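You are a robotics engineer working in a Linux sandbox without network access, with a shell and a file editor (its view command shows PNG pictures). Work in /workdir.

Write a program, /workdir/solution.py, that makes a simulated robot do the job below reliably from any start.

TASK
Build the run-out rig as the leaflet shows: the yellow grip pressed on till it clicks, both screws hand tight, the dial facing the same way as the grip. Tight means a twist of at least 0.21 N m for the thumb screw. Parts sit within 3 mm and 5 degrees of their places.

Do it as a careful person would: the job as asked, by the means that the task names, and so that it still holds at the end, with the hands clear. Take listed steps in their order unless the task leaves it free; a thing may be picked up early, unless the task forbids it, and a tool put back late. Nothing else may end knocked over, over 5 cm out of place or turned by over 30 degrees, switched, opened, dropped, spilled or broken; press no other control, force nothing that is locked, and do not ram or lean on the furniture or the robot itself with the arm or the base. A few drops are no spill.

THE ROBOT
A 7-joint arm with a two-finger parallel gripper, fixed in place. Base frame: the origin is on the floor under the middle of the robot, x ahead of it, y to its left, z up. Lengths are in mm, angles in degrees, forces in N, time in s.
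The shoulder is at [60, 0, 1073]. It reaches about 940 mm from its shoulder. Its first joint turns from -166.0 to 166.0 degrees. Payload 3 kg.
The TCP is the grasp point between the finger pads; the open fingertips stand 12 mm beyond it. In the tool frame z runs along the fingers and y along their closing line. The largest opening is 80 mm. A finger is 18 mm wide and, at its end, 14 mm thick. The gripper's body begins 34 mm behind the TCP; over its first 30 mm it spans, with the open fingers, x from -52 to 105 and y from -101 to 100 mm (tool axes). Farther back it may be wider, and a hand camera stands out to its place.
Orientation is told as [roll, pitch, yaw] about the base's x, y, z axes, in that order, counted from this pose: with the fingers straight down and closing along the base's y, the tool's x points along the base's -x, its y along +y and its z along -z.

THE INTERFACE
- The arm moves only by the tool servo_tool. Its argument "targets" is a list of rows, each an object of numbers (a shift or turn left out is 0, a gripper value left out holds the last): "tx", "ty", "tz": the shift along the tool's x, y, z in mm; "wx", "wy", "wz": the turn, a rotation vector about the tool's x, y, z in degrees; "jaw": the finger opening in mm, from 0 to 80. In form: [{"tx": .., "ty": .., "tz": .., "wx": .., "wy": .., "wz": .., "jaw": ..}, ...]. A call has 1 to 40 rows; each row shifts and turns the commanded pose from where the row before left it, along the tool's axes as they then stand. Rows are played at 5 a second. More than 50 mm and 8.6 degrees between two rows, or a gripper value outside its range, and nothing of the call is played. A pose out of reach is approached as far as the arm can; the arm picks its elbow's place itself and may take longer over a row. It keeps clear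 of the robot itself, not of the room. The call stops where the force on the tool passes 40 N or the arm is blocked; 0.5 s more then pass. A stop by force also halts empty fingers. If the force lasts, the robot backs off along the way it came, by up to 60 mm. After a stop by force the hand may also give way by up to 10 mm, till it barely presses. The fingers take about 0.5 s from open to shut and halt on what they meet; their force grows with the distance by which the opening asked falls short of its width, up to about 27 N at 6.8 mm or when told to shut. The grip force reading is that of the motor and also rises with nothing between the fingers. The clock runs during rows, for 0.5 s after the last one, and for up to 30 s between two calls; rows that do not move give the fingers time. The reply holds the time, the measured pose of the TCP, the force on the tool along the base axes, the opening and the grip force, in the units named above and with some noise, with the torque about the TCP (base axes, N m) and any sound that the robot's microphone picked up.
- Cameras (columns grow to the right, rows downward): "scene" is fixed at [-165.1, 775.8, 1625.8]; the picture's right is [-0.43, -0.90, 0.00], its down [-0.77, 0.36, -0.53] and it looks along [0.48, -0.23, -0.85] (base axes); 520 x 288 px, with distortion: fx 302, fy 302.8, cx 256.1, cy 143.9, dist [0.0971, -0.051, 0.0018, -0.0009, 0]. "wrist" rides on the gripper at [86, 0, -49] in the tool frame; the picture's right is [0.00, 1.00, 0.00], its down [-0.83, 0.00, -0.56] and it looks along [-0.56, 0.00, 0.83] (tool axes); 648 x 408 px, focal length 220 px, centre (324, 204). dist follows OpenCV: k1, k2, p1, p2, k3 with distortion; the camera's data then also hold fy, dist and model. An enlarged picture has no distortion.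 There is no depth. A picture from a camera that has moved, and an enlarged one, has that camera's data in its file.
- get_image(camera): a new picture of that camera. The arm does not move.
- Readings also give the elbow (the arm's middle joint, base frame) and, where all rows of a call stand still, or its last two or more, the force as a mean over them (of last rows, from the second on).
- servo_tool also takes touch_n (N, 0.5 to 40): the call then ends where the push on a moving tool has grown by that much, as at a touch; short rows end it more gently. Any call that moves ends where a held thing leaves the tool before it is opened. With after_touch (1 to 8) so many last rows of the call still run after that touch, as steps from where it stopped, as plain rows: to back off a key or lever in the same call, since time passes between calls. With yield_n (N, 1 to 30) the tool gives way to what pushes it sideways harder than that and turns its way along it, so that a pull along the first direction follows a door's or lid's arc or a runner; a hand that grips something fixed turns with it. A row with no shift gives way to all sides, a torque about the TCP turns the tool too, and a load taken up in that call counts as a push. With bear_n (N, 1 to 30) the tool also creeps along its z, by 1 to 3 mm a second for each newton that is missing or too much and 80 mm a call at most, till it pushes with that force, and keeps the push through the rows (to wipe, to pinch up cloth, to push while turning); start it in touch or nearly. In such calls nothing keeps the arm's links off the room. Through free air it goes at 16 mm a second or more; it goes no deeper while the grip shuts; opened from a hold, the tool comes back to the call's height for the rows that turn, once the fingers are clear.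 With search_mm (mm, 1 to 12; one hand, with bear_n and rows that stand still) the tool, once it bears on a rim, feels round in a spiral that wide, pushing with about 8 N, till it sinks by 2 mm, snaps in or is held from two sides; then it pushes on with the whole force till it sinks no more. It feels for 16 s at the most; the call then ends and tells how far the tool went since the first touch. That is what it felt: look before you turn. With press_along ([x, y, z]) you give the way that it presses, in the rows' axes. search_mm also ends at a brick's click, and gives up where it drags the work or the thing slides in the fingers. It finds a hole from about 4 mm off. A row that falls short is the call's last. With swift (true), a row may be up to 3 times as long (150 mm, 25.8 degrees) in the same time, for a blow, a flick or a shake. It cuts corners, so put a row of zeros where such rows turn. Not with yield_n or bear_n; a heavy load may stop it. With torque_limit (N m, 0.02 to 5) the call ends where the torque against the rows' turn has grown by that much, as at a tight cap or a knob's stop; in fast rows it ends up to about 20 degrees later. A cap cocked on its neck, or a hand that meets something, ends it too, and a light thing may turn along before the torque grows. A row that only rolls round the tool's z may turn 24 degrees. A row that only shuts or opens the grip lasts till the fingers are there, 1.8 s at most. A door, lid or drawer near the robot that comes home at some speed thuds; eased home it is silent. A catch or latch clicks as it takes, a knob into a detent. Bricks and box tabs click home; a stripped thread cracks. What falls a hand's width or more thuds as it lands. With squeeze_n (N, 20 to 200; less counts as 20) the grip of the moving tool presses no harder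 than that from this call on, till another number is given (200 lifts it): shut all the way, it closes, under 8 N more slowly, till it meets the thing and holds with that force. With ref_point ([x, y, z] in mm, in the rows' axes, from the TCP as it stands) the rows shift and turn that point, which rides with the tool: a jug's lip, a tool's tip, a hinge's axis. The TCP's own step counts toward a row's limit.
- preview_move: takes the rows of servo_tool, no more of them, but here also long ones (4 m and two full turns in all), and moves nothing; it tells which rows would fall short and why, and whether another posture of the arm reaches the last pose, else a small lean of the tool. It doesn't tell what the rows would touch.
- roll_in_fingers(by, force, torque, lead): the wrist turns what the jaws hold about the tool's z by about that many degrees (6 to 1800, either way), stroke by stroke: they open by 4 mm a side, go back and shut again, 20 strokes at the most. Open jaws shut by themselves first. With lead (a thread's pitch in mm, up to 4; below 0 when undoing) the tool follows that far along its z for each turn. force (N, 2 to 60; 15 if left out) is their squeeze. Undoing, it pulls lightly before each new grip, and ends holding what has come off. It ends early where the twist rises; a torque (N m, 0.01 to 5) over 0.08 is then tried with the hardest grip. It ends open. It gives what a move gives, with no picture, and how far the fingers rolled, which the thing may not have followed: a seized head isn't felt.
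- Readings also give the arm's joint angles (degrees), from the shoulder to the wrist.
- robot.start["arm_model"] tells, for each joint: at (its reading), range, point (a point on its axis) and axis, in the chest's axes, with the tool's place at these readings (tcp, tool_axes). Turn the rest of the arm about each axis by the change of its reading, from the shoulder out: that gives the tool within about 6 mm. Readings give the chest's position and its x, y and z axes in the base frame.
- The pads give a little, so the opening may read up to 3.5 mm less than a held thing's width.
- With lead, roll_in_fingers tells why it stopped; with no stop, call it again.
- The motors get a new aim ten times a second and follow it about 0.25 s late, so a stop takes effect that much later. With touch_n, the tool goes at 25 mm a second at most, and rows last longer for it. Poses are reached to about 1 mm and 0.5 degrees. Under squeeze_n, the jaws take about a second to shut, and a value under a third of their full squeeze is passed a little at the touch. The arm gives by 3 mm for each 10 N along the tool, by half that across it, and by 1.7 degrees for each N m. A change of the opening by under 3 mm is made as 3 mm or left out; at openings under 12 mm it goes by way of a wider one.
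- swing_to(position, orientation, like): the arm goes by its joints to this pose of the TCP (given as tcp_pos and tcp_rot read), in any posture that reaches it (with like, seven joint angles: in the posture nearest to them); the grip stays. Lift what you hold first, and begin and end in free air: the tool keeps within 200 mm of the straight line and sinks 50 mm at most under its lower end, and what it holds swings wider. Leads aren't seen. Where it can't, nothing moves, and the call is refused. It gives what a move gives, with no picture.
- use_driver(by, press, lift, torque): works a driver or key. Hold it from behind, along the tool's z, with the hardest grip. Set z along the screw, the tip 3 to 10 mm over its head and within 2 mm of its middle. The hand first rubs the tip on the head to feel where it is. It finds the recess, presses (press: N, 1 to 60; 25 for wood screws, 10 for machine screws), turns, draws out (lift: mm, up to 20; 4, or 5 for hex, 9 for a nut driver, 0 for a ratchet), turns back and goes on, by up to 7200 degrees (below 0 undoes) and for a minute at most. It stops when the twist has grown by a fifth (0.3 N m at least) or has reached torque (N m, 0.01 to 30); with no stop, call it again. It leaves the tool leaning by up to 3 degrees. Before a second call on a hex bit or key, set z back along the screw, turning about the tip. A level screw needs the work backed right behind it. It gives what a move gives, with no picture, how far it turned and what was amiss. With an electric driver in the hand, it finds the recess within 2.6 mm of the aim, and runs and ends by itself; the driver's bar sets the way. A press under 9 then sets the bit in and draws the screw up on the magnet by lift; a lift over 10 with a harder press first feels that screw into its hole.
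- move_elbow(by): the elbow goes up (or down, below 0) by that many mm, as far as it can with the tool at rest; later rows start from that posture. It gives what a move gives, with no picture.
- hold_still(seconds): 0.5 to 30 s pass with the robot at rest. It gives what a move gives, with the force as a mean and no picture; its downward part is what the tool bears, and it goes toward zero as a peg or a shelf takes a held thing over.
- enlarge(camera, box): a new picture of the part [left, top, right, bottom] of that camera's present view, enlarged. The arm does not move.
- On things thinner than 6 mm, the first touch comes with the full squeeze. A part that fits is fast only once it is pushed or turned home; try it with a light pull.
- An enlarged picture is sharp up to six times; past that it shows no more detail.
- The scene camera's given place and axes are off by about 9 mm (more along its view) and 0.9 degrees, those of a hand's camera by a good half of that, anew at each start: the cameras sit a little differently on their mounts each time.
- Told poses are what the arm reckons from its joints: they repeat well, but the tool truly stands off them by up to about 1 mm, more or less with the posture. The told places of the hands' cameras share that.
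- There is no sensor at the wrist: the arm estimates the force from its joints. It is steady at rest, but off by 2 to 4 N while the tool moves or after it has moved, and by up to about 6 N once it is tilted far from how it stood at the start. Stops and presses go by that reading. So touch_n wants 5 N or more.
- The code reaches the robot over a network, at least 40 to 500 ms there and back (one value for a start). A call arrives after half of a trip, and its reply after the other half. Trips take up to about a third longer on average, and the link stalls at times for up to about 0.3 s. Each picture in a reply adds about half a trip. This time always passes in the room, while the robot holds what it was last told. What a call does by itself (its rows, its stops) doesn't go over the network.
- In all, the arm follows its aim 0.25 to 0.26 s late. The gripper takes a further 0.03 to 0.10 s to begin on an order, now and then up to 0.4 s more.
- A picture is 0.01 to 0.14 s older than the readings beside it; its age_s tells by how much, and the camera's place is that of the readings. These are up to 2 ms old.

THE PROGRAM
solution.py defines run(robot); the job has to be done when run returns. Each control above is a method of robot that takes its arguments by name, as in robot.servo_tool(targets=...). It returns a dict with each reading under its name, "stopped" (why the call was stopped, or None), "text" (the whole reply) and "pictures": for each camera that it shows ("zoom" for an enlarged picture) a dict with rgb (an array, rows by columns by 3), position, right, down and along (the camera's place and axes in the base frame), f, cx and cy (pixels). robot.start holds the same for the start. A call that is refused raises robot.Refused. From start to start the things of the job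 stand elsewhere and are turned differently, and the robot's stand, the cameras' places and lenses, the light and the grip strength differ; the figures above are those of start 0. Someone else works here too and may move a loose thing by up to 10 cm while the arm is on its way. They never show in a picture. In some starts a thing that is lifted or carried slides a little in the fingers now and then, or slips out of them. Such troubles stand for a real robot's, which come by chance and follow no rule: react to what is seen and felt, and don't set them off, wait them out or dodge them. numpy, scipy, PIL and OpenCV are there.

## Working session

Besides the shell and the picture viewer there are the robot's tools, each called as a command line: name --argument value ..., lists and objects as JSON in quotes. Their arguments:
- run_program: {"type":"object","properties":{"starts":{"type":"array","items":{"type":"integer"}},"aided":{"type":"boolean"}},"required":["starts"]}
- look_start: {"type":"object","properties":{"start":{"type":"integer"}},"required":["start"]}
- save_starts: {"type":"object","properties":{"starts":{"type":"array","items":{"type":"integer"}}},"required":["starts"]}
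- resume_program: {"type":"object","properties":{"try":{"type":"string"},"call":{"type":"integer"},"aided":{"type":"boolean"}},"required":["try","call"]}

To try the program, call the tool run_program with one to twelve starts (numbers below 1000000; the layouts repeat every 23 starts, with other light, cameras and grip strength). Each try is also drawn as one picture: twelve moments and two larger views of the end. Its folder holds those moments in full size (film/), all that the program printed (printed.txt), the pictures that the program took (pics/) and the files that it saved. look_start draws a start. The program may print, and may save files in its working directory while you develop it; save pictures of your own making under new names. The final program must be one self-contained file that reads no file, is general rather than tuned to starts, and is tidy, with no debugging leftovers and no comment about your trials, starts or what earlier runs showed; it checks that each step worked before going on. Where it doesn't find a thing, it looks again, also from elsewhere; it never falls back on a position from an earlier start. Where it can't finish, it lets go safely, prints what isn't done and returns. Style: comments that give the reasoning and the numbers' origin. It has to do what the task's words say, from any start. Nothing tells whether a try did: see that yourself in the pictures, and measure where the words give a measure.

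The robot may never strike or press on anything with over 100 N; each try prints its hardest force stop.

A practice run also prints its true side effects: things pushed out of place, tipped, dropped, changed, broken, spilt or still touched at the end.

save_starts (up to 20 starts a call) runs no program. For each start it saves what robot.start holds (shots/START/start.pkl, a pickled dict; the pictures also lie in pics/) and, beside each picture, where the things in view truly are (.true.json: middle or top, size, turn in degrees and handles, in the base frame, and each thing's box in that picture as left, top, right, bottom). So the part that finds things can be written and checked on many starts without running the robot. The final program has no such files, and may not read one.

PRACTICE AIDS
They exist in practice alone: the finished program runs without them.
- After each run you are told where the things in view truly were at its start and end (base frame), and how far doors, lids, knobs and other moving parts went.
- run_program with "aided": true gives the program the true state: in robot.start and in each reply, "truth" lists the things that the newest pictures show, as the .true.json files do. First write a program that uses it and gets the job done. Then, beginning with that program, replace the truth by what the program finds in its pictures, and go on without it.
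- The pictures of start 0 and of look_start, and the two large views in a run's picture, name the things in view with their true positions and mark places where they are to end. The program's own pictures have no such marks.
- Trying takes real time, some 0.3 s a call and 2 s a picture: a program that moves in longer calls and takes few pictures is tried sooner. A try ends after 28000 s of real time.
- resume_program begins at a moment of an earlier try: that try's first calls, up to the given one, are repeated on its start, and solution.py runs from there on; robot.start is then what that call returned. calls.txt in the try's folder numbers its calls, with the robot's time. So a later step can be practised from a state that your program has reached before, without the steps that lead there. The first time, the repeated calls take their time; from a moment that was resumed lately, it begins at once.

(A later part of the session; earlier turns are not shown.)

View /workdir/pics/m.png

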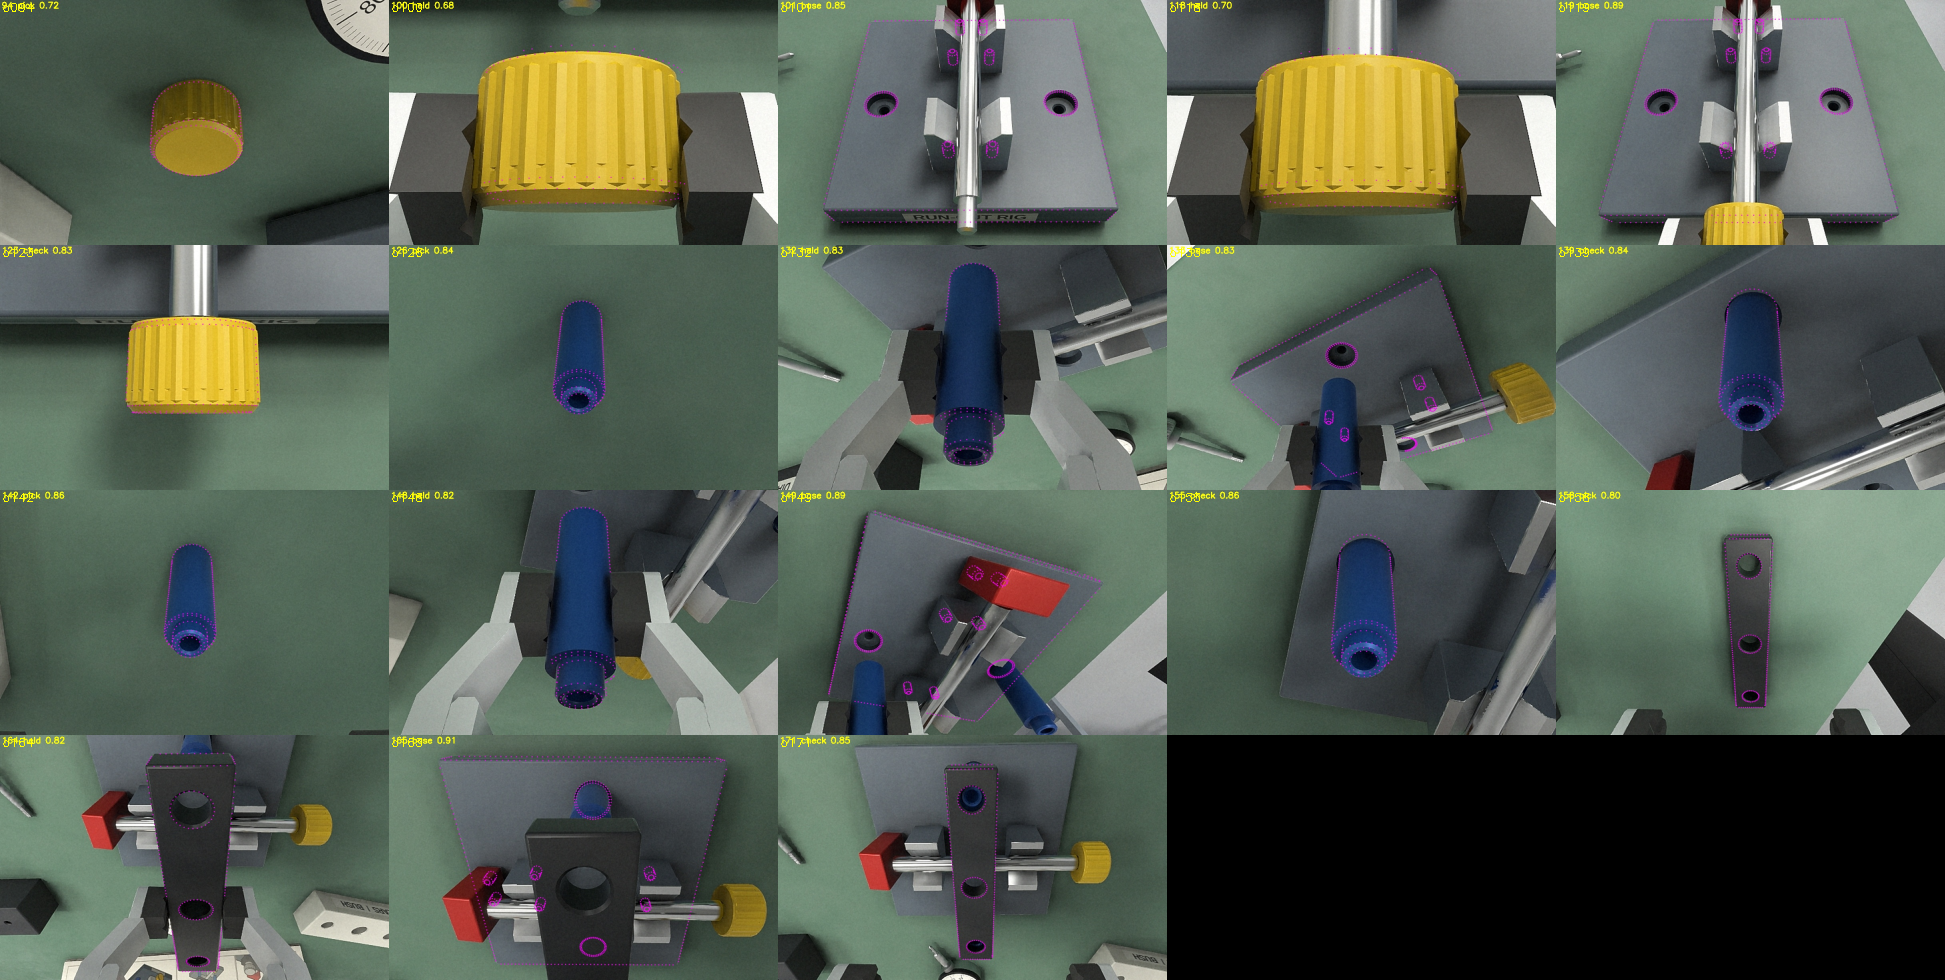

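```bash
cd /workdir; wc -l src/*.py dev/*.py; cat src/a_geom.py src/b_shape.py src/c_parts.py
```

```text
   98 src/a_geom.py
  146 src/b_shape.py
  162 src/c_parts.py
  188 src/d_view.py
  204 src/e_scene.py
  129 src/f_reach.py
   87 src/g_plan.py
  124 src/h_arm.py
   94 src/i_find.py
  120 src/j_job.py
    7 dev/build.py
   23 dev/det.py
   19 dev/h1.py
   47 dev/lib0.py
   33 dev/log.py
   19 dev/mont.py
   20 dev/plan.py
   43 dev/tools.py
 1563 total
"""Builds the run-out rig in the leaflet's order.

Every part is found with the wrist camera by fitting its edge model to pictures, is
measured again in the fingers, and is checked in its seat before the next one is fetched.
Poses are 4x4 matrices in the robot's base frame; lengths are in mm, angles in degrees.
"""
import itertools
from functools import cached_property

import cv2
import numpy as np
from scipy.optimize import least_squares
from scipy.spatial.transform import Rotation

X, Y, Z = np.eye(3)


# ---------------------------------------------------------------- geometry

def unit(v):
    v = np.asarray(v, float)
    return v / np.maximum(np.linalg.norm(v, axis=-1, keepdims=True), 1e-9)


def shift(x=0.0, y=0.0, z=0.0):
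    T = np.eye(4)
    T[:3, 3] = x, y, z
    return T


def turn(axis, degrees):
    T = np.eye(4)
    T[:3, :3] = cv2.Rodrigues(np.radians(degrees) * np.asarray(axis, float))[0]
    return T


def frame(x, y, z, origin=(0, 0, 0)):
    T = np.eye(4)
    T[:3] = np.stack([x, y, z, origin], 1)
    return T


def inv(T):
    out = np.eye(4)
    out[:3, :3] = T[:3, :3].T
    out[:3, 3] = -T[:3, :3].T @ T[:3, 3]
    return out


def carry(T, points):
    return np.asarray(points, float) @ T[:3, :3].T + T[:3, 3]


def carry_all(poses, points):
    """The points as each pose carries them."""
    rows = poses[:, :3].reshape(-1, 4).astype(np.float32) @ np.c_[points, np.ones(len(points))].T.astype(np.float32)
    return rows.reshape(len(poses), 3, len(points)).transpose(0, 2, 1)


def rotvec(T):
    return Rotation.from_matrix(T[:3, :3]).as_rotvec(degrees=True)


def from_six(d):
    """The pose that is shifted by d[:3] and turned by the rotation vector d[3:]."""
    return shift(*d[:3]) @ turn(d[3:], 1.0)


def to_six(T):
    return np.r_[T[:3, 3], rotvec(T)]


def about(point, T):
    """The motion T, carried out about a point instead of the origin."""
    return shift(*point) @ T @ shift(*-np.asarray(point, float))


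def angle(a, b):
    return np.degrees(np.arccos(np.clip(unit(a) @ unit(b), -1, 1)))


def heading(v):
    return np.degrees(np.arctan2(v[1], v[0]))


def swing_onto(a, b):
    """The least turn that lays direction a on direction b."""
    axis = np.cross(a, b)
    if np.linalg.norm(axis) < 1e-9:
        axis = np.cross(a, X if abs(a[0]) < 0.9 else Y)
    return turn(unit(axis), angle(a, b))


def between(A, B, s):
    """The pose a fraction s of the straight way from A to B."""
    T = A @ turn(rotvec(inv(A) @ B), s)
    T[:3, 3] = (1 - s) * A[:3, 3] + s * B[:3, 3]
    return T


# ---------------------------------------------------------------- part models

class Shape:
    """A rigid thing: sharp edges and round outlines to fit, convex solids to hide and to hit."""

    def __init__(self, name):
        self.name = name
        self.points, self.tangents = np.zeros((0, 3)), np.zeros((0, 3))
        self.bulges = np.zeros((0, 3))      # from a rounded edge's core line out to its crest
        self.rods = []      # (middle of one end, middle of the other, radius)
        self.solids = []    # (outward normals, offsets, corners)

    def _add(self, points, tangents, at, bulge=(0, 0, 0)):
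        self.points = np.vstack([self.points, carry(at, points)])
        self.tangents = np.vstack([self.tangents, tangents @ at[:3, :3].T])
        self.bulges = np.vstack([self.bulges, np.tile(at[:3, :3] @ bulge, (len(points), 1))])

    def line(self, a, b, at=np.eye(4), gap=1.5, bulge=(0, 0, 0)):
        a, b = np.array(a, float), np.array(b, float)
        n = max(2, int(np.linalg.norm(b - a) / gap))
        s = (np.arange(n)[:, None] + 1) / (n + 1)
        self._add(a + s * (b - a), np.tile(unit(b - a), (n, 1)), at, bulge)
        return self

    def ring(self, radius, z, at=np.eye(4), gap=1.5):
        a = np.linspace(0, 2 * np.pi, max(12, int(2 * np.pi * radius / gap)), endpoint=False)
        c, s = np.cos(a), np.sin(a)
        self._add(np.c_[radius * c, radius * s, z + 0 * a], np.c_[-s, c, 0 * a], at)
        return self

    def solid(self, outline, z0, z1, at=np.eye(4)):
        """A convex prism over an anticlockwise outline."""
        p = np.array(outline, float)
        side = unit((np.roll(p, -1, 0) - p) @ [[0, -1], [1, 0]])
        normals = np.vstack([np.c_[side, 0 * side[:, 0]], -Z, Z]) @ at[:3, :3].T
        offsets = np.r_[(side * p).sum(1), -z0, z1] + normals @ at[:3, 3]
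        corners = np.vstack([np.c_[p, np.full(len(p), z)] for z in (z0, z1)])
        self.solids.append((normals, offsets, carry(at, corners)))
        return self

    def wire(self, outline, z0, z1, at=np.eye(4), gap=1.5):
        """The edges of a prism."""
        for a, b in zip(outline, outline[1:] + outline[:1]):
            self.line((*a, z0), (*b, z0), at, gap).line((*a, z1), (*b, z1), at, gap)
            self.line((*a, z0), (*a, z1), at, gap)
        return self

    def block(self, xs, ys, zs, at=np.eye(4)):
        """A box that hides and collides but has no edges to fit."""
        (x0, x1), (y0, y1) = sorted(xs), sorted(ys)
        return self.solid([(x1, y1), (x0, y1), (x0, y0), (x1, y0)], *zs, at)

    def box(self, x, y, z0, z1, rounding, gap=1.5):
        """A box about the z axis, with rounded edges."""
        core = np.array([x, y, z1 - z0]) / 2 - rounding
        for k in range(3):
            for signs in itertools.product((1, -1), repeat=2):
                out, along = np.insert(signs, k, 0), np.eye(3)[k]
                self.line((out - along) * core, (out + along) * core, shift(z=(z0 + z1) / 2), gap,
                          rounding * unit(out))
        return self.block((-x / 2, x / 2), (-y / 2, y / 2), (z0, z1))

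    def rod(self, radius, z0, z1, at=np.eye(4), rims=(0, 0), gap=1.5):
        """A cylinder; rims gives each end's chamfer, or None where no edge shows."""
        a = np.linspace(0, 2 * np.pi, 16, endpoint=False)
        lo, hi = (0 if c is None else c for c in rims)
        self.solid(radius * np.c_[np.cos(a), np.sin(a)], z0, z1, at)
        self.rods.append((carry(at, Z * (z0 + lo)), carry(at, Z * (z1 - hi)), radius))
        for chamfer, z, inward in ((rims[0], z0, 1), (rims[1], z1, -1)):
            if chamfer is not None:
                self.ring(radius, z + inward * chamfer, at, gap)
            if chamfer:
                self.ring(radius - chamfer, z, at, gap)
        return self

    @cached_property
    def corners(self):
        return np.vstack([s[2] for s in self.solids])

    @cached_property
    def middle(self):
        return (self.corners.min(0) + self.corners.max(0)) / 2

    @cached_property
    def radius(self):
        return np.linalg.norm(self.corners - self.middle, axis=1).max()

    @cached_property
    def core(self):
        """The middle of the bulkiest solid."""
        return max((s[2] for s in self.solids), key=lambda c: np.ptp(c, axis=0).prod()).mean(0)

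    def skin(self, gap):
        """Points on the solids' surfaces, about gap mm apart."""
        out = []
        for _, _, corners in self.solids:
            low, high = np.split(corners, 2)
            counts = np.ceil(np.linalg.norm(np.roll(low, -1, 0) - low, axis=1) / gap).astype(int)
            rim = np.vstack([np.linspace(a, b, n, endpoint=False) for a, b, n in zip(low, np.roll(low, -1, 0), counts)])
            rise, middle = high[0] - low[0], low.mean(0)
            out += [rim + s * rise for s in np.linspace(0, 1, int(np.ceil(np.linalg.norm(rise) / gap)) + 1)]
            for s in np.arange(0, 1, gap / np.linalg.norm(rim - middle, axis=1).min()):
                out += [middle + s * (rim - middle) + end for end in (0, rise)]
        points = np.vstack(out)
        return points[np.unique(np.round(points / (0.5 * gap)), axis=0, return_index=True)[1]]

    def hides(self, points, eye, grow):
        """Which points are out of sight from eye (both in this shape's frame)."""
        hidden = np.zeros(len(points), bool)
        ray = unit(points - eye)
        if not (np.linalg.norm(np.cross(ray, self.middle - eye), axis=1) < self.radius + 1).any():
            return hidden
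        for normals, offsets, _ in self.solids:
            depth = offsets + grow - points @ normals.T
            rate = (eye - points) @ normals.T
            rate[np.abs(rate) < 1e-9] = 1e-9
            t = depth / rate
            enter = np.where(rate < 0, t, 0).max(1)
            leave = np.where(rate > 0, t, 1).min(1)
            hidden |= enter < leave
        return hidden

    def edges_from(self, eye):
        """Points and tangents of the edges and outlines seen from eye (in this shape's frame)."""
        # A rounded edge shows at its crest, unless it forms the outline: then at its side.
        rounding = np.linalg.norm(self.bulges, axis=1, keepdims=True)
        side = unit(np.cross(self.tangents, eye - self.points))
        lean = (side * unit(self.bulges)).sum(1, keepdims=True)
        shown = np.where(np.abs(lean) > 0.7, rounding * side * np.sign(lean), self.bulges)
        points, tangents = [self.points + shown], [self.tangents]
        for a, b, radius in self.rods:
            axis = unit(b - a)
            out = (eye - a) - axis * ((eye - a) @ axis)
            k = radius / max(np.linalg.norm(out), 1e-6)
            if k < 0.9:
                n = max(2, int(np.linalg.norm(b - a) / 1.5))
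                along = a + (np.arange(n)[:, None] + 1) / (n + 1) * (b - a)
                for sign in (1, -1):
                    touch = k * unit(out) + sign * np.sqrt(1 - k * k) * np.cross(axis, unit(out))
                    points.append(along + radius * touch)
                    tangents.append(np.tile(axis, (n, 1)))
        points, tangents = np.vstack(points), np.vstack(tangents)
        seen = ~self.hides(points, eye, -0.25 - 0.3 * rounding.max(initial=0))
        return points[seen], tangents[seen]


# ---------------------------------------------------------------- the kit

# Sizes were measured in calibrated close-ups of the parts.
TABLE = 740.0
PLATE = 20.0                    # top of the base plate above the table
POST_X, POST_Y = 55.0, -5.0     # the pillars' counterbores; the rig's front is the base's -y
VEE_Y, STOP_Y = (31.0, -41.0), 61.0
BAR_HOLE = -75.0                # along the white block
FACING_FRONT = frame(X, Z, -Y)  # lays a part's z axis along -y
SPARE = 1.0                     # penalty of a hold that serves to move a part but not to fit it


class Kind(Shape):
    """A sort of part.

    It looks the same after a turn by `period` degrees about its z axis (0: round). rests are
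    the ways it can lie on a level surface, the usual one first. holds are the places for the
    fingers: (middle of the touch, closing line, width, penalty).
    """

    def __init__(self, name, colour, period):
        super().__init__(name)
        self.colour, self.period, self.rests, self.holds = colour, period, [], []

    @cached_property
    def bulk(self):
        """Forty points spread through the part, drawn in from its surface."""
        points = np.random.default_rng(0).uniform(self.corners.min(0), self.corners.max(0), (20000, 3))
        return points[np.any([(points @ n.T < o - 1).all(1) for n, o, _ in self.solids], 0)][:40]

    @cached_property
    def grasps(self):
        """Tool poses in the part's frame, with their widths and penalties."""
        out = []
        for point, line, width, penalty in self.holds:
            ahead = unit(np.cross(line, X if line is Y else Y))
            # Of a round part's two mirrored grasps one is the other, spun by half a turn.
            sides = (1,) if not self.period and line is not Z else (1, -1)
            for tilt, side in itertools.product(range(0, 360, 9), sides):
                z = carry(turn(line, tilt), ahead)
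                tool = frame(np.cross(side * line, z), side * line, z, point)
                # Nearer the fingertips the hold is weaker, but they clear what the part rests on.
                for dx, dz in ((0, 0), (0, 4), (0, 7), (4, 4), (-4, 4)):
                    out.append((tool @ shift(-dx, 0, -dz), width, penalty + 0.008 * dz ** 2 + 0.05 * abs(dx)))
        return tuple(np.array(a) for a in zip(*out))

    def twins(self, T, step=15):
        """The poses in which the part looks as it does at T."""
        return np.array([T @ turn(Z, a) for a in range(0, 360, self.period or step)])

    def lies(self, *turns):
        for T in turns:
            x, y, _ = carry(T, self.middle)
            self.rests.append(shift(-x, -y, -carry(T, self.corners)[:, 2].min()) @ T)
        return self

    def held(self, line, width, penalty, *points):
        self.holds += [(np.array(p, float), line, width, penalty) for p in points]
        return self


def make_base():
    kind = Kind("base", "slate", 360).box(150, 150, 2, PLATE, 1, gap=3).block((-70, 70), (-70, 70), (0, 2))
    for x in (-POST_X, POST_X):
        kind.ring(10.2, PLATE, shift(x, POST_Y)).ring(9.2, PLATE - 0.3, shift(x, POST_Y))
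    for (x, y), side in itertools.product([(12, VEE_Y[0]), (12, VEE_Y[1]), (8, STOP_Y)], (1, -1)):
        kind.rod(3, PLATE, 29, shift(side * x, y), rims=(0, 1.3))
    return kind.lies(UP)


def make_holder(name, colour, height, holes):
    kind = Kind(name, colour, 360).box(200, 56, 0, height, 1, gap=3)
    for x, radius in holes:
        kind.ring(radius, height, shift(x))
    return kind.lies(UP)


def make_leaflet():
    board = shift(y=-96.5, z=2) @ turn(X, 60)
    kind = Kind("leaflet", "white", 360).block((-210, 210), (0, 302), (-3, 0), board)
    corners = [(-210, 0, 0), (210, 0, 0), (210, 302, 0), (-210, 302, 0)]
    for a, b in zip(corners, corners[1:] + corners[:1]):
        kind.line(a, b, board, gap=5)
    kind.core = carry(board, (0, 20, 0))    # often only its foot is in view
    return kind.block((-210, 210), (-92, 96.5), (0, 2)).lies(UP)


def make_vee():
    kind = Kind("vee block", "steel", 180)
    kind.wire([(-20, 0), (20, 0), (20, 33), (15, 33), (0, 18), (-15, 33), (-20, 33)], -11, 11, FACING_FRONT)
    for half in (UP, turn(Z, 180)):
        kind.solid([(0, 0), (20, 0), (20, 33), (15, 33), (0, 18)], -11, 11, half @ FACING_FRONT)
        kind.ring(3.6, 0, half @ shift(12))
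    kind.held(X, 40, 0, (0, 0, 19)).held(Y, 22, 0.3, (0, 0, 14))
    return kind.lies(UP, turn(X, 90), turn(Y, 90), OVER)


def make_stop():
    kind = Kind("end stop", "red", 180).box(30, 16, 0, 38, 1).ring(3.6, 0, shift(8)).ring(3.6, 0, shift(-8))
    kind.held(X, 30, 0, (0, 0, 24)).held(Y, 16, 0.3, (0, 0, 24))
    return kind.lies(UP, turn(X, 90), turn(Y, 90), OVER)


def make_bar():
    kind = Kind("test bar", "steel", 0).rod(6, 0, 134, rims=(0.8, 0.5)).rod(4, 134, 148, rims=(None, 1.2))
    kind.held(Y, 12, 0, (0, 0, 64)).held(Y, 12, 0.3, (0, 0, 72), (0, 0, 54))
    return kind.lies(turn(Y, 90))


def make_grip():
    kind = Kind("grip", "yellow", 0).rod(15.2, 0, 18, rims=(1.2, 1.2)).ring(4.5, 0)
    kind.held(Y, 30, 0, (0, 0, 9)).held(Y, 30, 0.2, (0, 0, 13))
    return kind.lies(UP, OVER, turn(Y, 90))


def make_pillar():
    kind = Kind("pillar", "blue", 0).rod(9, 0, 53, rims=(1, 0.5)).rod(6, 53, 59, rims=(0, 1)).ring(3.8, 59)
    kind.held(Y, 18, 0, (0, 0, 40)).held(Y, 18, SPARE, (0, 0, 15)).held(Z, 59, SPARE, (0, 0, 29.5))
    return kind.lies(UP, turn(Y, 90), OVER)


def make_bridge():
    kind = Kind("bridge", "black", 180).box(140, 26, 0, 12, 0.8, gap=2)
    for (x, radius), z in itertools.product([(-POST_X, 7.1), (0, 8.1), (POST_X, 7.1)], (0, 12)):
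        kind.ring(radius, z, shift(x))
    kind.held(Y, 26, 0, (0, 0, 8)).held(Y, 26, 0.8, (22, 0, 8), (-22, 0, 8)).held(Z, 12, 0.5, (20, 0, 6))
    return kind.lies(UP, turn(X, 90))


def make_screw():
    kind = Kind("thumb screw", "steel", 0).rod(2.9, 0, 69, rims=(0.5, 0)).rod(9.2, 69, 77)
    kind.rod(14.3, 77, 90, rims=(1.2, 1.2))
    kind.held(Y, 29, 0, (0, 0, 83.5)).held(Y, 6, SPARE, (0, 0, 55)).held(Z, 21, SPARE, (9, 0, 79.5), (-9, 0, 79.5))
    return kind.lies(turn(Y, 81.6), OVER)


def make_bush():
    kind = Kind("bush", "brass", 0).rod(7, 0, 11, rims=(0.8, 0)).rod(11, 11, 23, rims=(0.8, 0.8))
    kind.ring(5.7, 23).ring(4.1, 22.4).ring(4.1, 0)
    kind.held(Y, 22, 0, (0, 0, 18)).held(Y, 14, SPARE, (0, 0, 3))
    return kind.lies(UP, OVER, turn(Y, 90))


def make_dial():
    body = shift(z=71) @ FACING_FRONT
    kind = Kind("dial", "white", 360).rod(2, 0, 14, rims=(0.8, None)).rod(4, 14, 37, rims=(0.8, 0))
    kind.rod(7.5, 37, 46, rims=(0, None)).rod(4, 96, 106, rims=(None, 0.5))
    kind.rod(28, 4.5, 9.5, body, rims=(0, None)).ring(25.3, 10, body).rod(26.7, -10, 4.5, body, rims=(0, None))
    kind.held(X, 56, 0, (0, -4, 71)).held(Y, 20, 0.5, (0, 0, 80))
    for slant in (-50, -25, 25, 50):
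        kind.held(carry(turn(Y, slant), X), 56, SPARE, (0, -4, 71))
    return kind.lies(turn(X, -90), turn(X, 90))


UP, OVER = np.eye(4), turn(X, 180)
BASE, LEAFLET = make_base(), make_leaflet()
WHITE_BLOCK = make_holder("white block", "white", 30, [(BAR_HOLE, 7), (-20, 10), (30, 10), (78, 8)])
BLACK_BLOCK = make_holder("black block", "black", 42, [(-75, 4), (-10, 4), (65, 5)])
VEE, STOP, BAR, GRIP, PILLAR = make_vee(), make_stop(), make_bar(), make_grip(), make_pillar()
BRIDGE, SCREW, BUSH, DIAL = make_bridge(), make_screw(), make_bush(), make_dial()
```

```bash
cd /workdir; cat src/d_view.py src/e_scene.py
```

```text
# ---------------------------------------------------------------- pictures and model fitting

# Ranges of the three tones (brightness, green, red against blue), counted from the table's.
COLOURS = {"table": ((-0.9, 0.5), (-0.07, 0.07), (-0.07, 0.07)),
           "slate": ((-0.8, 0.5), (-0.32, -0.14), (-0.2, -0.025)),
           "black": ((-2.0, -0.05), (-0.32, -0.14), (-0.025, 0.1)),
           "white": ((0.25, 2.0), (-0.32, -0.12), (0.03, 0.22)),
           "steel": ((-1.0, 2.0), (-0.32, -0.07), (-0.03, 0.14)),
           "red": ((-2.0, 1.0), (-1.5, -0.5), (0.5, 2.0)),
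           "blue": ((-2.0, 1.0), (-0.6, 0.1), (-2.0, -0.35)),
           "yellow": ((-0.5, 1.0), (0.28, 1.0), (0.8, 2.2)),
           "brass": ((-1.6, 0.4), (-0.1, 0.36), (0.35, 1.35))}


class View:
    """One picture with its camera; blockers are (shape, pose) pairs that may hide things in it."""

    def __init__(self, picture, mount_fix=np.eye(4), blockers=()):
        self.rgb = np.asarray(picture["rgb"], np.uint8)
        axes = np.stack([picture["right"], picture["down"], picture["along"]], 1)
        self.told = frame(*Rotation.from_matrix(axes).as_matrix().T, picture["position"])
        self.pose = self.told @ mount_fix
        self.f = float(picture["f"])
        self.centre = np.array([picture["cx"], picture["cy"]], float) - 0.5
        self.size = np.array(self.rgb.shape[1::-1])
        self.blockers = list(blockers)
        # Logarithms make contrast independent of the light; the two colour channels keep the
        # edges of steel that mirrors the table's brightness.
        r, g, b = cv2.split(np.log(cv2.GaussianBlur(self.rgb.astype(np.float32), (0, 0), 0.9) + 16))
        self.tones = cv2.merge([(r + g + b) / 3, 1.5 * (g - (r + b) / 2), r - b])
        self.maps = {}

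    @property
    def eye(self):
        return self.pose[:3, 3]

    def project(self, points):
        p = carry(inv(self.pose), points)
        return self.centre + self.f * p[..., :2] / np.maximum(p[..., 2:], 1.0)

    def on_level(self, pixels, z):
        """Where the rays through these pixels meet the level plane at height z."""
        p = (np.asarray(pixels, float) - self.centre) / self.f
        ray = np.concatenate([p, np.ones_like(p[..., :1])], -1) @ self.pose[:3, :3].T
        return self.eye + ray * (z - self.eye[2]) / np.minimum(ray[..., 2:], -1e-3)

    def inside(self, pixels, margin=2):
        return ((pixels >= margin) & (pixels < self.size - 1 - margin)).all(-1)

    def unhidden(self, points, blockers=()):
        seen = self.inside(self.project(points))
        for shape, T in [*self.blockers, *blockers]:
            back = inv(T)
            seen &= ~shape.hides(carry(back, points), carry(back, self.eye), 0.8)
        return seen

    def edges(self, shape, T, blockers=()):
        """The shape's visible edge points at pose T, their pixels and their normals in the picture."""
        points, tangents = shape.edges_from(carry(inv(T), self.eye))
        points, tangents = carry(T, points), tangents @ T[:3, :3].T
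        pixels = self.project(points)
        along = self.project(points + 0.1 * tangents) - pixels
        scale = self.f / np.linalg.norm(points - self.eye, axis=1)
        keep = self.unhidden(points, blockers) & (np.linalg.norm(along, axis=1) > 0.025 * scale)
        return points[keep], pixels[keep], unit(along[keep]) @ [[0, 1], [-1, 0]]

    def sample(self, image, pixels, *layer):
        u, v = np.moveaxis(np.clip(pixels + 0.5, 0, self.size - 1).astype(int), -1, 0)
        return image[(*layer, v, u)]

    def coloured(self, colour, table, blur=1):
        """The share of pixels round each one that have a colour, judged against the table's tones."""
        if (colour, blur) not in self.maps:
            low, high = np.transpose(COLOURS[colour]) + table
            self.maps[colour, blur] = cv2.blur(cv2.inRange(self.tones, low, high), (blur, blur))
        return self.maps[colour, blur]

    def directed(self, spread):
        """For eight directions, how clearly an edge of that normal passes within spread pixels."""
        if spread not in self.maps:
            du, dv = (cv2.Sobel(self.tones, cv2.CV_32F, i, 1 - i, scale=1 / 8) for i in (1, 0))
            uu, uv, vv = (cv2.transform(a, np.ones((1, 3))) for a in (du * du, du * dv, dv * dv))
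            slope = np.sqrt(uu + vv) + 1e-6
            clear = np.clip((slope - 0.01) / 0.03, 0, 1)
            disc = cv2.getStructuringElement(cv2.MORPH_ELLIPSE, (2 * spread + 1,) * 2)
            layers = [((uu - vv) * np.cos(a) + 2 * uv * np.sin(a)) / slope ** 2 for a in np.arange(8) * np.pi / 4]
            self.maps[spread] = np.stack([cv2.dilate((255 * clear * np.clip(a, 0, 1) ** 2).astype(np.uint8), disc)
                                          for a in layers])
        return self.maps[spread]

    def steps(self, pixels, normals, reach):
        """Offset along each normal of the likeliest edge within reach pixels, and its contrast."""
        k = np.arange(-int(reach) - 3, int(reach) + 4)
        profile = 0
        for side in (-1.5, 0, 1.5):
            at = (pixels + side * normals @ [[0, 1], [-1, 0]])[:, None] + k[:, None] * normals[:, None]
            profile = profile + cv2.remap(self.tones, at.astype(np.float32), None, cv2.INTER_LINEAR,
                                          borderMode=cv2.BORDER_REPLICATE) / 3
        slope = np.linalg.norm(profile[:, 2:] - profile[:, :-2], axis=2) / 2
        left, here, right, k = slope[:, :-2], slope[:, 1:-1], slope[:, 2:], k[2:-2]
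        merit = np.where((here >= left) & (here > right), here / (here + 0.03), 0)
        best = (merit * np.exp(-(k / reach) ** 2)).argmax(1)
        i = np.arange(len(best)), best
        bend = np.minimum(left[i] - 2 * here[i] + right[i], -1e-6)
        return k[best] + np.clip((left[i] - right[i]) / (2 * bend), -1, 1), here[i] * (merit[i] > 0)


class Fit:
    """A fitted pose; support is the share of the visible model edges that the pictures show."""

    def __init__(self, pose, support, count, information):
        self.pose, self.support, self.count, self.information = pose, support, count, information


def fit(shape, T, views, doubt, reach=3.0, blockers=(), axes=np.eye(4), pivot=None, start=None):
    """Fits the shape's edges to the views, from up to reach mm off.

    doubt holds the standard deviations of T: three shifts along and three turns about the
    given axes, at the pivot (the shape's middle if none is given).
    """
    pivot = carry(T, shape.middle) if pivot is None else pivot
    local = frame(*axes[:3, :3].T, pivot)
    d = np.zeros(6) if start is None else to_six(inv(local) @ start @ inv(T) @ local)
    prior = np.diag(1 / np.square(np.asarray(doubt, float)))
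    now, information, hits, count = T, prior, 0, 0
    for span in np.geomspace(reach, min(reach, 0.4), 8):
        moved = local @ from_six(d)
        now = moved @ inv(local) @ T
        rows, gaps, weights, widths, hits, count = [], [], [], [], 0, 0
        for view in views:
            points, pixels, normals = view.edges(shape, now, blockers)
            if len(points) < 6:
                continue
            p = carry(inv(view.pose), points)
            scale = view.f / p[:, 2]                        # pixels per mm
            window = max(2.5, span * np.median(scale))
            offset, contrast = view.steps(pixels, normals, window)
            push = np.c_[normals, -(normals * p[:, :2]).sum(1) / p[:, 2]]
            push = push @ view.pose[:3, :3].T @ local[:3, :3]
            lever = (points - moved[:3, 3]) @ local[:3, :3]
            rows.append(np.c_[push, np.radians(np.cross(lever, push))])
            gaps.append(offset / scale)
            # Neighbouring samples share their errors (bevels, highlights), so each one counts
            # as good to only 0.6 mm and a pixel.
            clear = np.clip((contrast - 0.006) / 0.012, 0, 1)
            weights.append(clear / (0.36 + 1 / scale ** 2))
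            widths.append(window / scale)
            hits += (clear * (np.abs(offset) < np.maximum(1.5, 0.5 * scale))).sum()
            count += len(points)
        if not rows:
            break
        J, gap, weight, width = (np.concatenate(a) for a in (rows, gaps, weights, widths))
        step = np.zeros(6)
        for _ in range(4):
            w = weight / (1 + ((gap - J @ step) / (0.4 * width)) ** 2) ** 2
            information = J.T @ (J * w[:, None]) + prior
            step = np.linalg.solve(information, J.T @ (w * gap) - prior @ d)
        d = d + step
        now = local @ from_six(d) @ inv(local) @ T
    return Fit(now, hits / (count + 20), count, information)


def solve_mount(views, fits, shape):
    """The wrist camera's mounting error and the shape's pose, from its fits in single views.

    The thing stands flat on the table, and the mount is off by about 5 mm and 0.5 degrees.
    """
    slack = np.diag(np.square([0.25] * 3 + [0.03] * 3))     # what the arm's own reckoning adds
    roots = [np.linalg.cholesky(np.linalg.inv(np.linalg.inv(f.information) + slack)).T for f in fits]
    first = fits[0].pose

    def unpack(x):
        at = first[:3, 3] + [x[6], x[7], 0]
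        return from_six(x[:6]), shift(at[0], at[1], TABLE + x[8]) @ turn(Z, heading(first[:3, 0]) + x[9])

    def misfit(x):
        fix, T = unpack(x)
        out = [x[:3] / 5.0, x[3:6] / 0.6, [x[8] / 0.7]]
        for view, found, root in zip(views, fits, roots):
            seen = view.pose @ inv(view.told @ fix) @ T
            local = shift(*carry(found.pose, shape.middle))
            out.append(root @ to_six(inv(local) @ seen @ inv(found.pose) @ local))
        return np.concatenate(out)

    best = least_squares(misfit, np.zeros(10), loss="soft_l1", f_scale=2.0, diff_step=None)
    return (*unpack(best.x), np.abs(best.fun[7:]).reshape(-1, 6).max(1))


# ---------------------------------------------------------------- the things on the table

def nearest_views(views, point):
    """The three views that have a point nearest to their middle."""
    return sorted(views, key=lambda v: np.abs((v.project(point) - v.centre) / v.size).max())[:3]


class Thing:
    """One part or fixture; its pose is None while its place is unknown."""

    def __init__(self, kind, pose=None):
        self.kind, self.pose, self.seat = kind, pose, None

    @property
    def middle(self):
        return carry(self.pose, self.kind.middle)


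class Relief:
    """The height of the tallest thing over each square millimetre of the table."""

    LOW, SIZE = (-500, -700), (2000, 1800)

    def __init__(self, things):
        self.height = np.full(self.SIZE, TABLE, np.float32)
        self.grown = {0: self.height}
        for thing in things:
            for normals, offsets, corners in thing.kind.solids:
                normals = normals @ thing.pose[:3, :3].T
                offsets = offsets + normals @ thing.pose[:3, 3] + 0.3     # half a cell, so that no rim is missed
                cells = self.cells(carry(thing.pose, corners))
                (i0, j0), (i1, j1) = np.min(cells, 1), np.max(cells, 1) + 1
                i, j = np.mgrid[i0:i1, j0:j1]
                rise = np.where(np.abs(normals[:, 2]) < 1e-6, 1e-6, normals[:, 2])
                z = (offsets - (np.dstack([j, i]) + self.LOW) @ normals[:, :2].T) / rise
                top, bottom = z[..., rise > 0].min(-1), z[..., rise < 0].max(-1)
                patch = self.height[i0:i1, j0:j1]
                patch[:] = np.maximum(patch, np.where(top > bottom, top - 0.3, TABLE))

    def cells(self, points):
        j, i = ((points[..., k] + (0.5 - self.LOW[k])).astype(np.int32) for k in (0, 1))
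        return np.clip(i, 0, self.SIZE[0] - 1), np.clip(j, 0, self.SIZE[1] - 1)

    def under(self, points, within=0):
        """The greatest height within so many mm sideways of each point."""
        if within not in self.grown:
            form = cv2.MORPH_ELLIPSE if within < 10 else cv2.MORPH_RECT
            self.grown[within] = cv2.dilate(self.height, cv2.getStructuringElement(form, (2 * within + 1,) * 2))
        return self.grown[within][self.cells(points)]

    def room(self, poses, skin, within):
        """For each pose, how high a body stays over all that is within so many mm of it sideways."""
        rooms = [np.zeros(0)]
        for k in range(0, len(poses), 200):
            points = carry_all(poses[k:k + 200], skin)
            rooms.append((points[..., 2] - self.under(points, within)).min(1))
        return np.concatenate(rooms)


class Scene:
    """What is known of the table and the things on it."""

    def __init__(self):
        # Large things come first: they hide and carry the small ones.
        self.things = [Thing(kind) for kind in (LEAFLET, BASE, WHITE_BLOCK, BLACK_BLOCK, BRIDGE, DIAL, STOP, GRIP,
                                                BUSH, PILLAR, PILLAR, BAR, VEE, VEE, SCREW, SCREW)]
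        self.tones, self.outline = None, None

    def all(self, kind):
        return [t for t in self.things if t.kind is kind]

    def known(self, *left_out):
        return [t for t in self.things if t.pose is not None and t not in left_out]

    def blockers(self, *left_out):
        return [(t.kind, t.pose) for t in self.known(*left_out)]

    def learn_table(self, views):
        """The table's tones, which follow the light and the camera's cast, and its outline."""
        tones = np.vstack([view.tones[::4, ::4].reshape(-1, 3) for view in views])
        self.tones = np.median(tones[np.abs(tones[:, 1] - np.percentile(tones[:, 1], 85)) < 0.06], 0)
        cells = np.dstack([*np.mgrid[-500:1300:5, -700:1300:5], np.full((360, 400), TABLE)])
        green = seen = 0
        for view in views:
            pixels = view.project(cells)
            inside = view.inside(pixels)
            green, seen = green + inside * view.sample(view.coloured("table", self.tones), pixels) / 255, seen + inside
        solid = cv2.morphologyEx((green > 0.7 * seen).astype(np.uint8), cv2.MORPH_OPEN, np.ones((5, 5)))
        self.outline = cv2.convexHull(cells[solid > 0, :2].astype(np.float32))[:, 0]

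    def inset(self, points):
        """How far points lie inside the table's outline."""
        inward = unit((np.roll(self.outline, -1, 0) - self.outline) @ [[0, 1], [-1, 0]])
        return (points[..., :2] @ inward.T - (self.outline * inward).sum(1)).min(-1)

    def guesses(self, thing, views, rest, relief, on_top):
        """Rough poses in one way of lying, with scores: a search over places and headings."""
        kind, blockers = thing.kind, self.blockers(thing)
        core = carry(rest, kind.core)
        rest = shift(-core[0], -core[1]) @ rest
        step = np.clip(kind.radius / 14, 3, 15)
        low, high = self.outline.min(0), self.outline.max(0)
        cells = np.mgrid[low[0]:high[0]:step, low[1]:high[1]:step].reshape(2, -1).T
        cells = np.c_[cells, relief.under(cells)]
        cells = cells[((cells[:, 2] > TABLE + 1) == on_top) & (cells[:, 2] < TABLE + 45)]
        spots = cells + core[2] * Z
        share = np.array([view.sample(view.coloured(kind.colour, self.tones, 11), view.project(spots))
                          * view.inside(view.project(spots), 8) for view in views]) / 255
        keep = np.flatnonzero(share.max(0) > 0.4)
        keep = keep[self.inset(cells[keep]) > 12 - kind.radius / 3]
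        seen = np.array([view.unhidden(spots[keep], blockers) for view in views]).reshape(len(views), -1)
        cells = cells[keep[(share[:, keep] * seen).sum(0) > 0.3 * np.maximum(seen.sum(0), 1)]]

        upright = abs(rest[2, 2]) > 0.99
        headings = [0] if upright and not kind.period else np.arange(0, kind.period if upright else 360, 12)
        tiles = np.unique(np.floor(cells[:, :2] / (30 * step)), axis=0, return_inverse=True)[1].ravel()
        out = []
        for tile in np.unique(tiles):
            places = cells[tiles == tile]
            middle = places.mean(0)
            near = nearest_views(views, middle)
            scores = np.array([[1, 0.5, 0.6] @ self.scores(kind, shift(*middle) @ turn(Z, yaw) @ rest,
                                                           places - middle, near[:2], step) for yaw in headings])
            for _ in range(2):
                k, i = np.unravel_index(scores.argmax(), scores.shape)
                out.append((scores[k, i], shift(*places[i]) @ turn(Z, headings[k]) @ rest, step))
                scores[:, np.linalg.norm(places - places[i], axis=1) < 6 * step] = 0
        return [g for g in out if g[0] > 0]

    def narrow(self, kind, T, views, step):
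        """A rough pose, improved on ever finer grids."""
        swing = 6.0
        while step > 2:
            step = min(step / 2, 6)
            offsets = step * np.mgrid[-8:9, -8:9, 0:1].reshape(3, -1).T
            poses = [about(carry(T, kind.middle), turn(Z, k * swing)) @ T for k in (0, -0.5, 0.5, -1, 1)]
            scores = np.array([[1, 0.1, 0.3] @ self.scores(kind, P, offsets, views, step) for P in poses])
            k, i = np.unravel_index((scores - 1e-3 * np.linalg.norm(offsets, axis=1)).argmax(), scores.shape)
            T, swing = shift(*offsets[i]) @ poses[k], swing / 2
        return T

    def scores(self, kind, T, offsets, views, step, blockers=()):
        """For the part at T, moved by each offset: the shares of its edges that show within
        about step mm, of its bulk that has its colour, and of its surroundings that are table."""
        corners = carry(T, kind.corners)
        ways = np.linspace(0, 2 * np.pi, 12, endpoint=False)
        ways = (3 + 1.5 * step) * np.c_[np.cos(ways), np.sin(ways)]
        rim = cv2.convexHull((corners[:, None, :2] + ways).reshape(-1, 2).astype(np.float32))[:, 0]
        rim = np.vstack([rim, rim[:1]])
        run = np.r_[0, np.cumsum(np.linalg.norm(np.diff(rim, axis=0), axis=1))]
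        marks = np.linspace(0, run[-1], 40, endpoint=False)
        halo = np.c_[np.interp(marks, run, rim[:, 0]), np.interp(marks, run, rim[:, 1]), np.full(40, TABLE)]
        bulk = carry(T, kind.bulk)
        sums, counts = np.outer([0, 0, 3.0], np.ones(len(offsets))), np.full((3, len(offsets)), 5.0)
        for view in views:
            scale = view.f / np.linalg.norm(T[:3, 3] - view.eye)
            points, _, normals = (a[::1 + len(a) // 80] for a in view.edges(kind, T, blockers))
            layer = np.round(np.arctan2(normals[:, 1], normals[:, 0]) * 8 / np.pi).astype(int) % 8
            tests = ((points, view.directed(int(np.ceil(0.6 * step * scale))), layer),
                     (bulk[view.unhidden(bulk, blockers)], view.coloured(kind.colour, self.tones)),
                     (halo[view.unhidden(halo, [(kind, T), *blockers])], view.coloured("table", self.tones)))
            for k, (cloud, image, *index) in enumerate(tests):
                pixels = view.project(cloud + offsets[:, None])
                inside = view.inside(pixels)
                sums[k] += (view.sample(image, pixels, *index) * inside).sum(1) / 255
                counts[k] += inside.sum(1)
        return sums / counts

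    def clashes(self, thing, T):
        """Whether the thing at T would stand inside another one."""
        points = carry(T, thing.kind.bulk)
        for kind, pose in self.blockers(thing):
            local = carry(inv(pose), points)
            if np.any([(local @ n.T < o - 1).all(1) for n, o, _ in kind.solids], 0).mean() > 0.25:
                return True
        return False

    def search(self, thing, views, thorough=False):
        """Poses that the thing may have, as (merit, fit), the likeliest first.

        A thorough search also tries its unusual ways of lying and the tops of flat things.
        """
        kind, blockers = thing.kind, self.blockers(thing)
        relief = Relief(t for t in self.known(thing) if t.kind in (LEAFLET, BASE, WHITE_BLOCK, BLACK_BLOCK, BRIDGE))
        cases = itertools.product(kind.rests, (False, True)) if thorough else [(kind.rests[0], False)]
        guesses = [g for rest, on_top in cases for g in self.guesses(thing, views, rest, relief, on_top)]
        guesses = [g for g in sorted(guesses, key=lambda g: -g[0]) if not self.clashes(thing, g[1])][:5]
        if kind in (BASE, WHITE_BLOCK, BLACK_BLOCK):    # only pins and holes tell their sides apart
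            guesses = [(score, T @ turn(Z, a), step) for score, T, step in guesses[:2]
                       for a in range(0, 360, 90 if kind is BASE else 180)]
        return self.rate(thing, [self.narrow(kind, T, nearest_views(views, T[:3, 3]), step)
                                 for _, T, step in guesses], views)

    def rate(self, thing, poses, views):
        """Fits the thing from each pose; gives (merit, fit) pairs, the best first."""
        kind, blockers, found = thing.kind, self.blockers(thing), []
        for T in poses:
            near = [v for v in views if v.inside(v.project(carry(T, kind.bulk))).mean() > 0.1]
            result = fit(kind, T, near, [5, 5, 1, 0.3, 0.3, 5], 2.5, blockers)
            _, colour, clear = self.scores(kind, result.pose, np.zeros((1, 3)), near, 2.5, blockers)[:, 0]
            found.append((result.support + 0.3 * colour + 0.3 * clear, result))
        return sorted(found, key=lambda f: -f[0])
```

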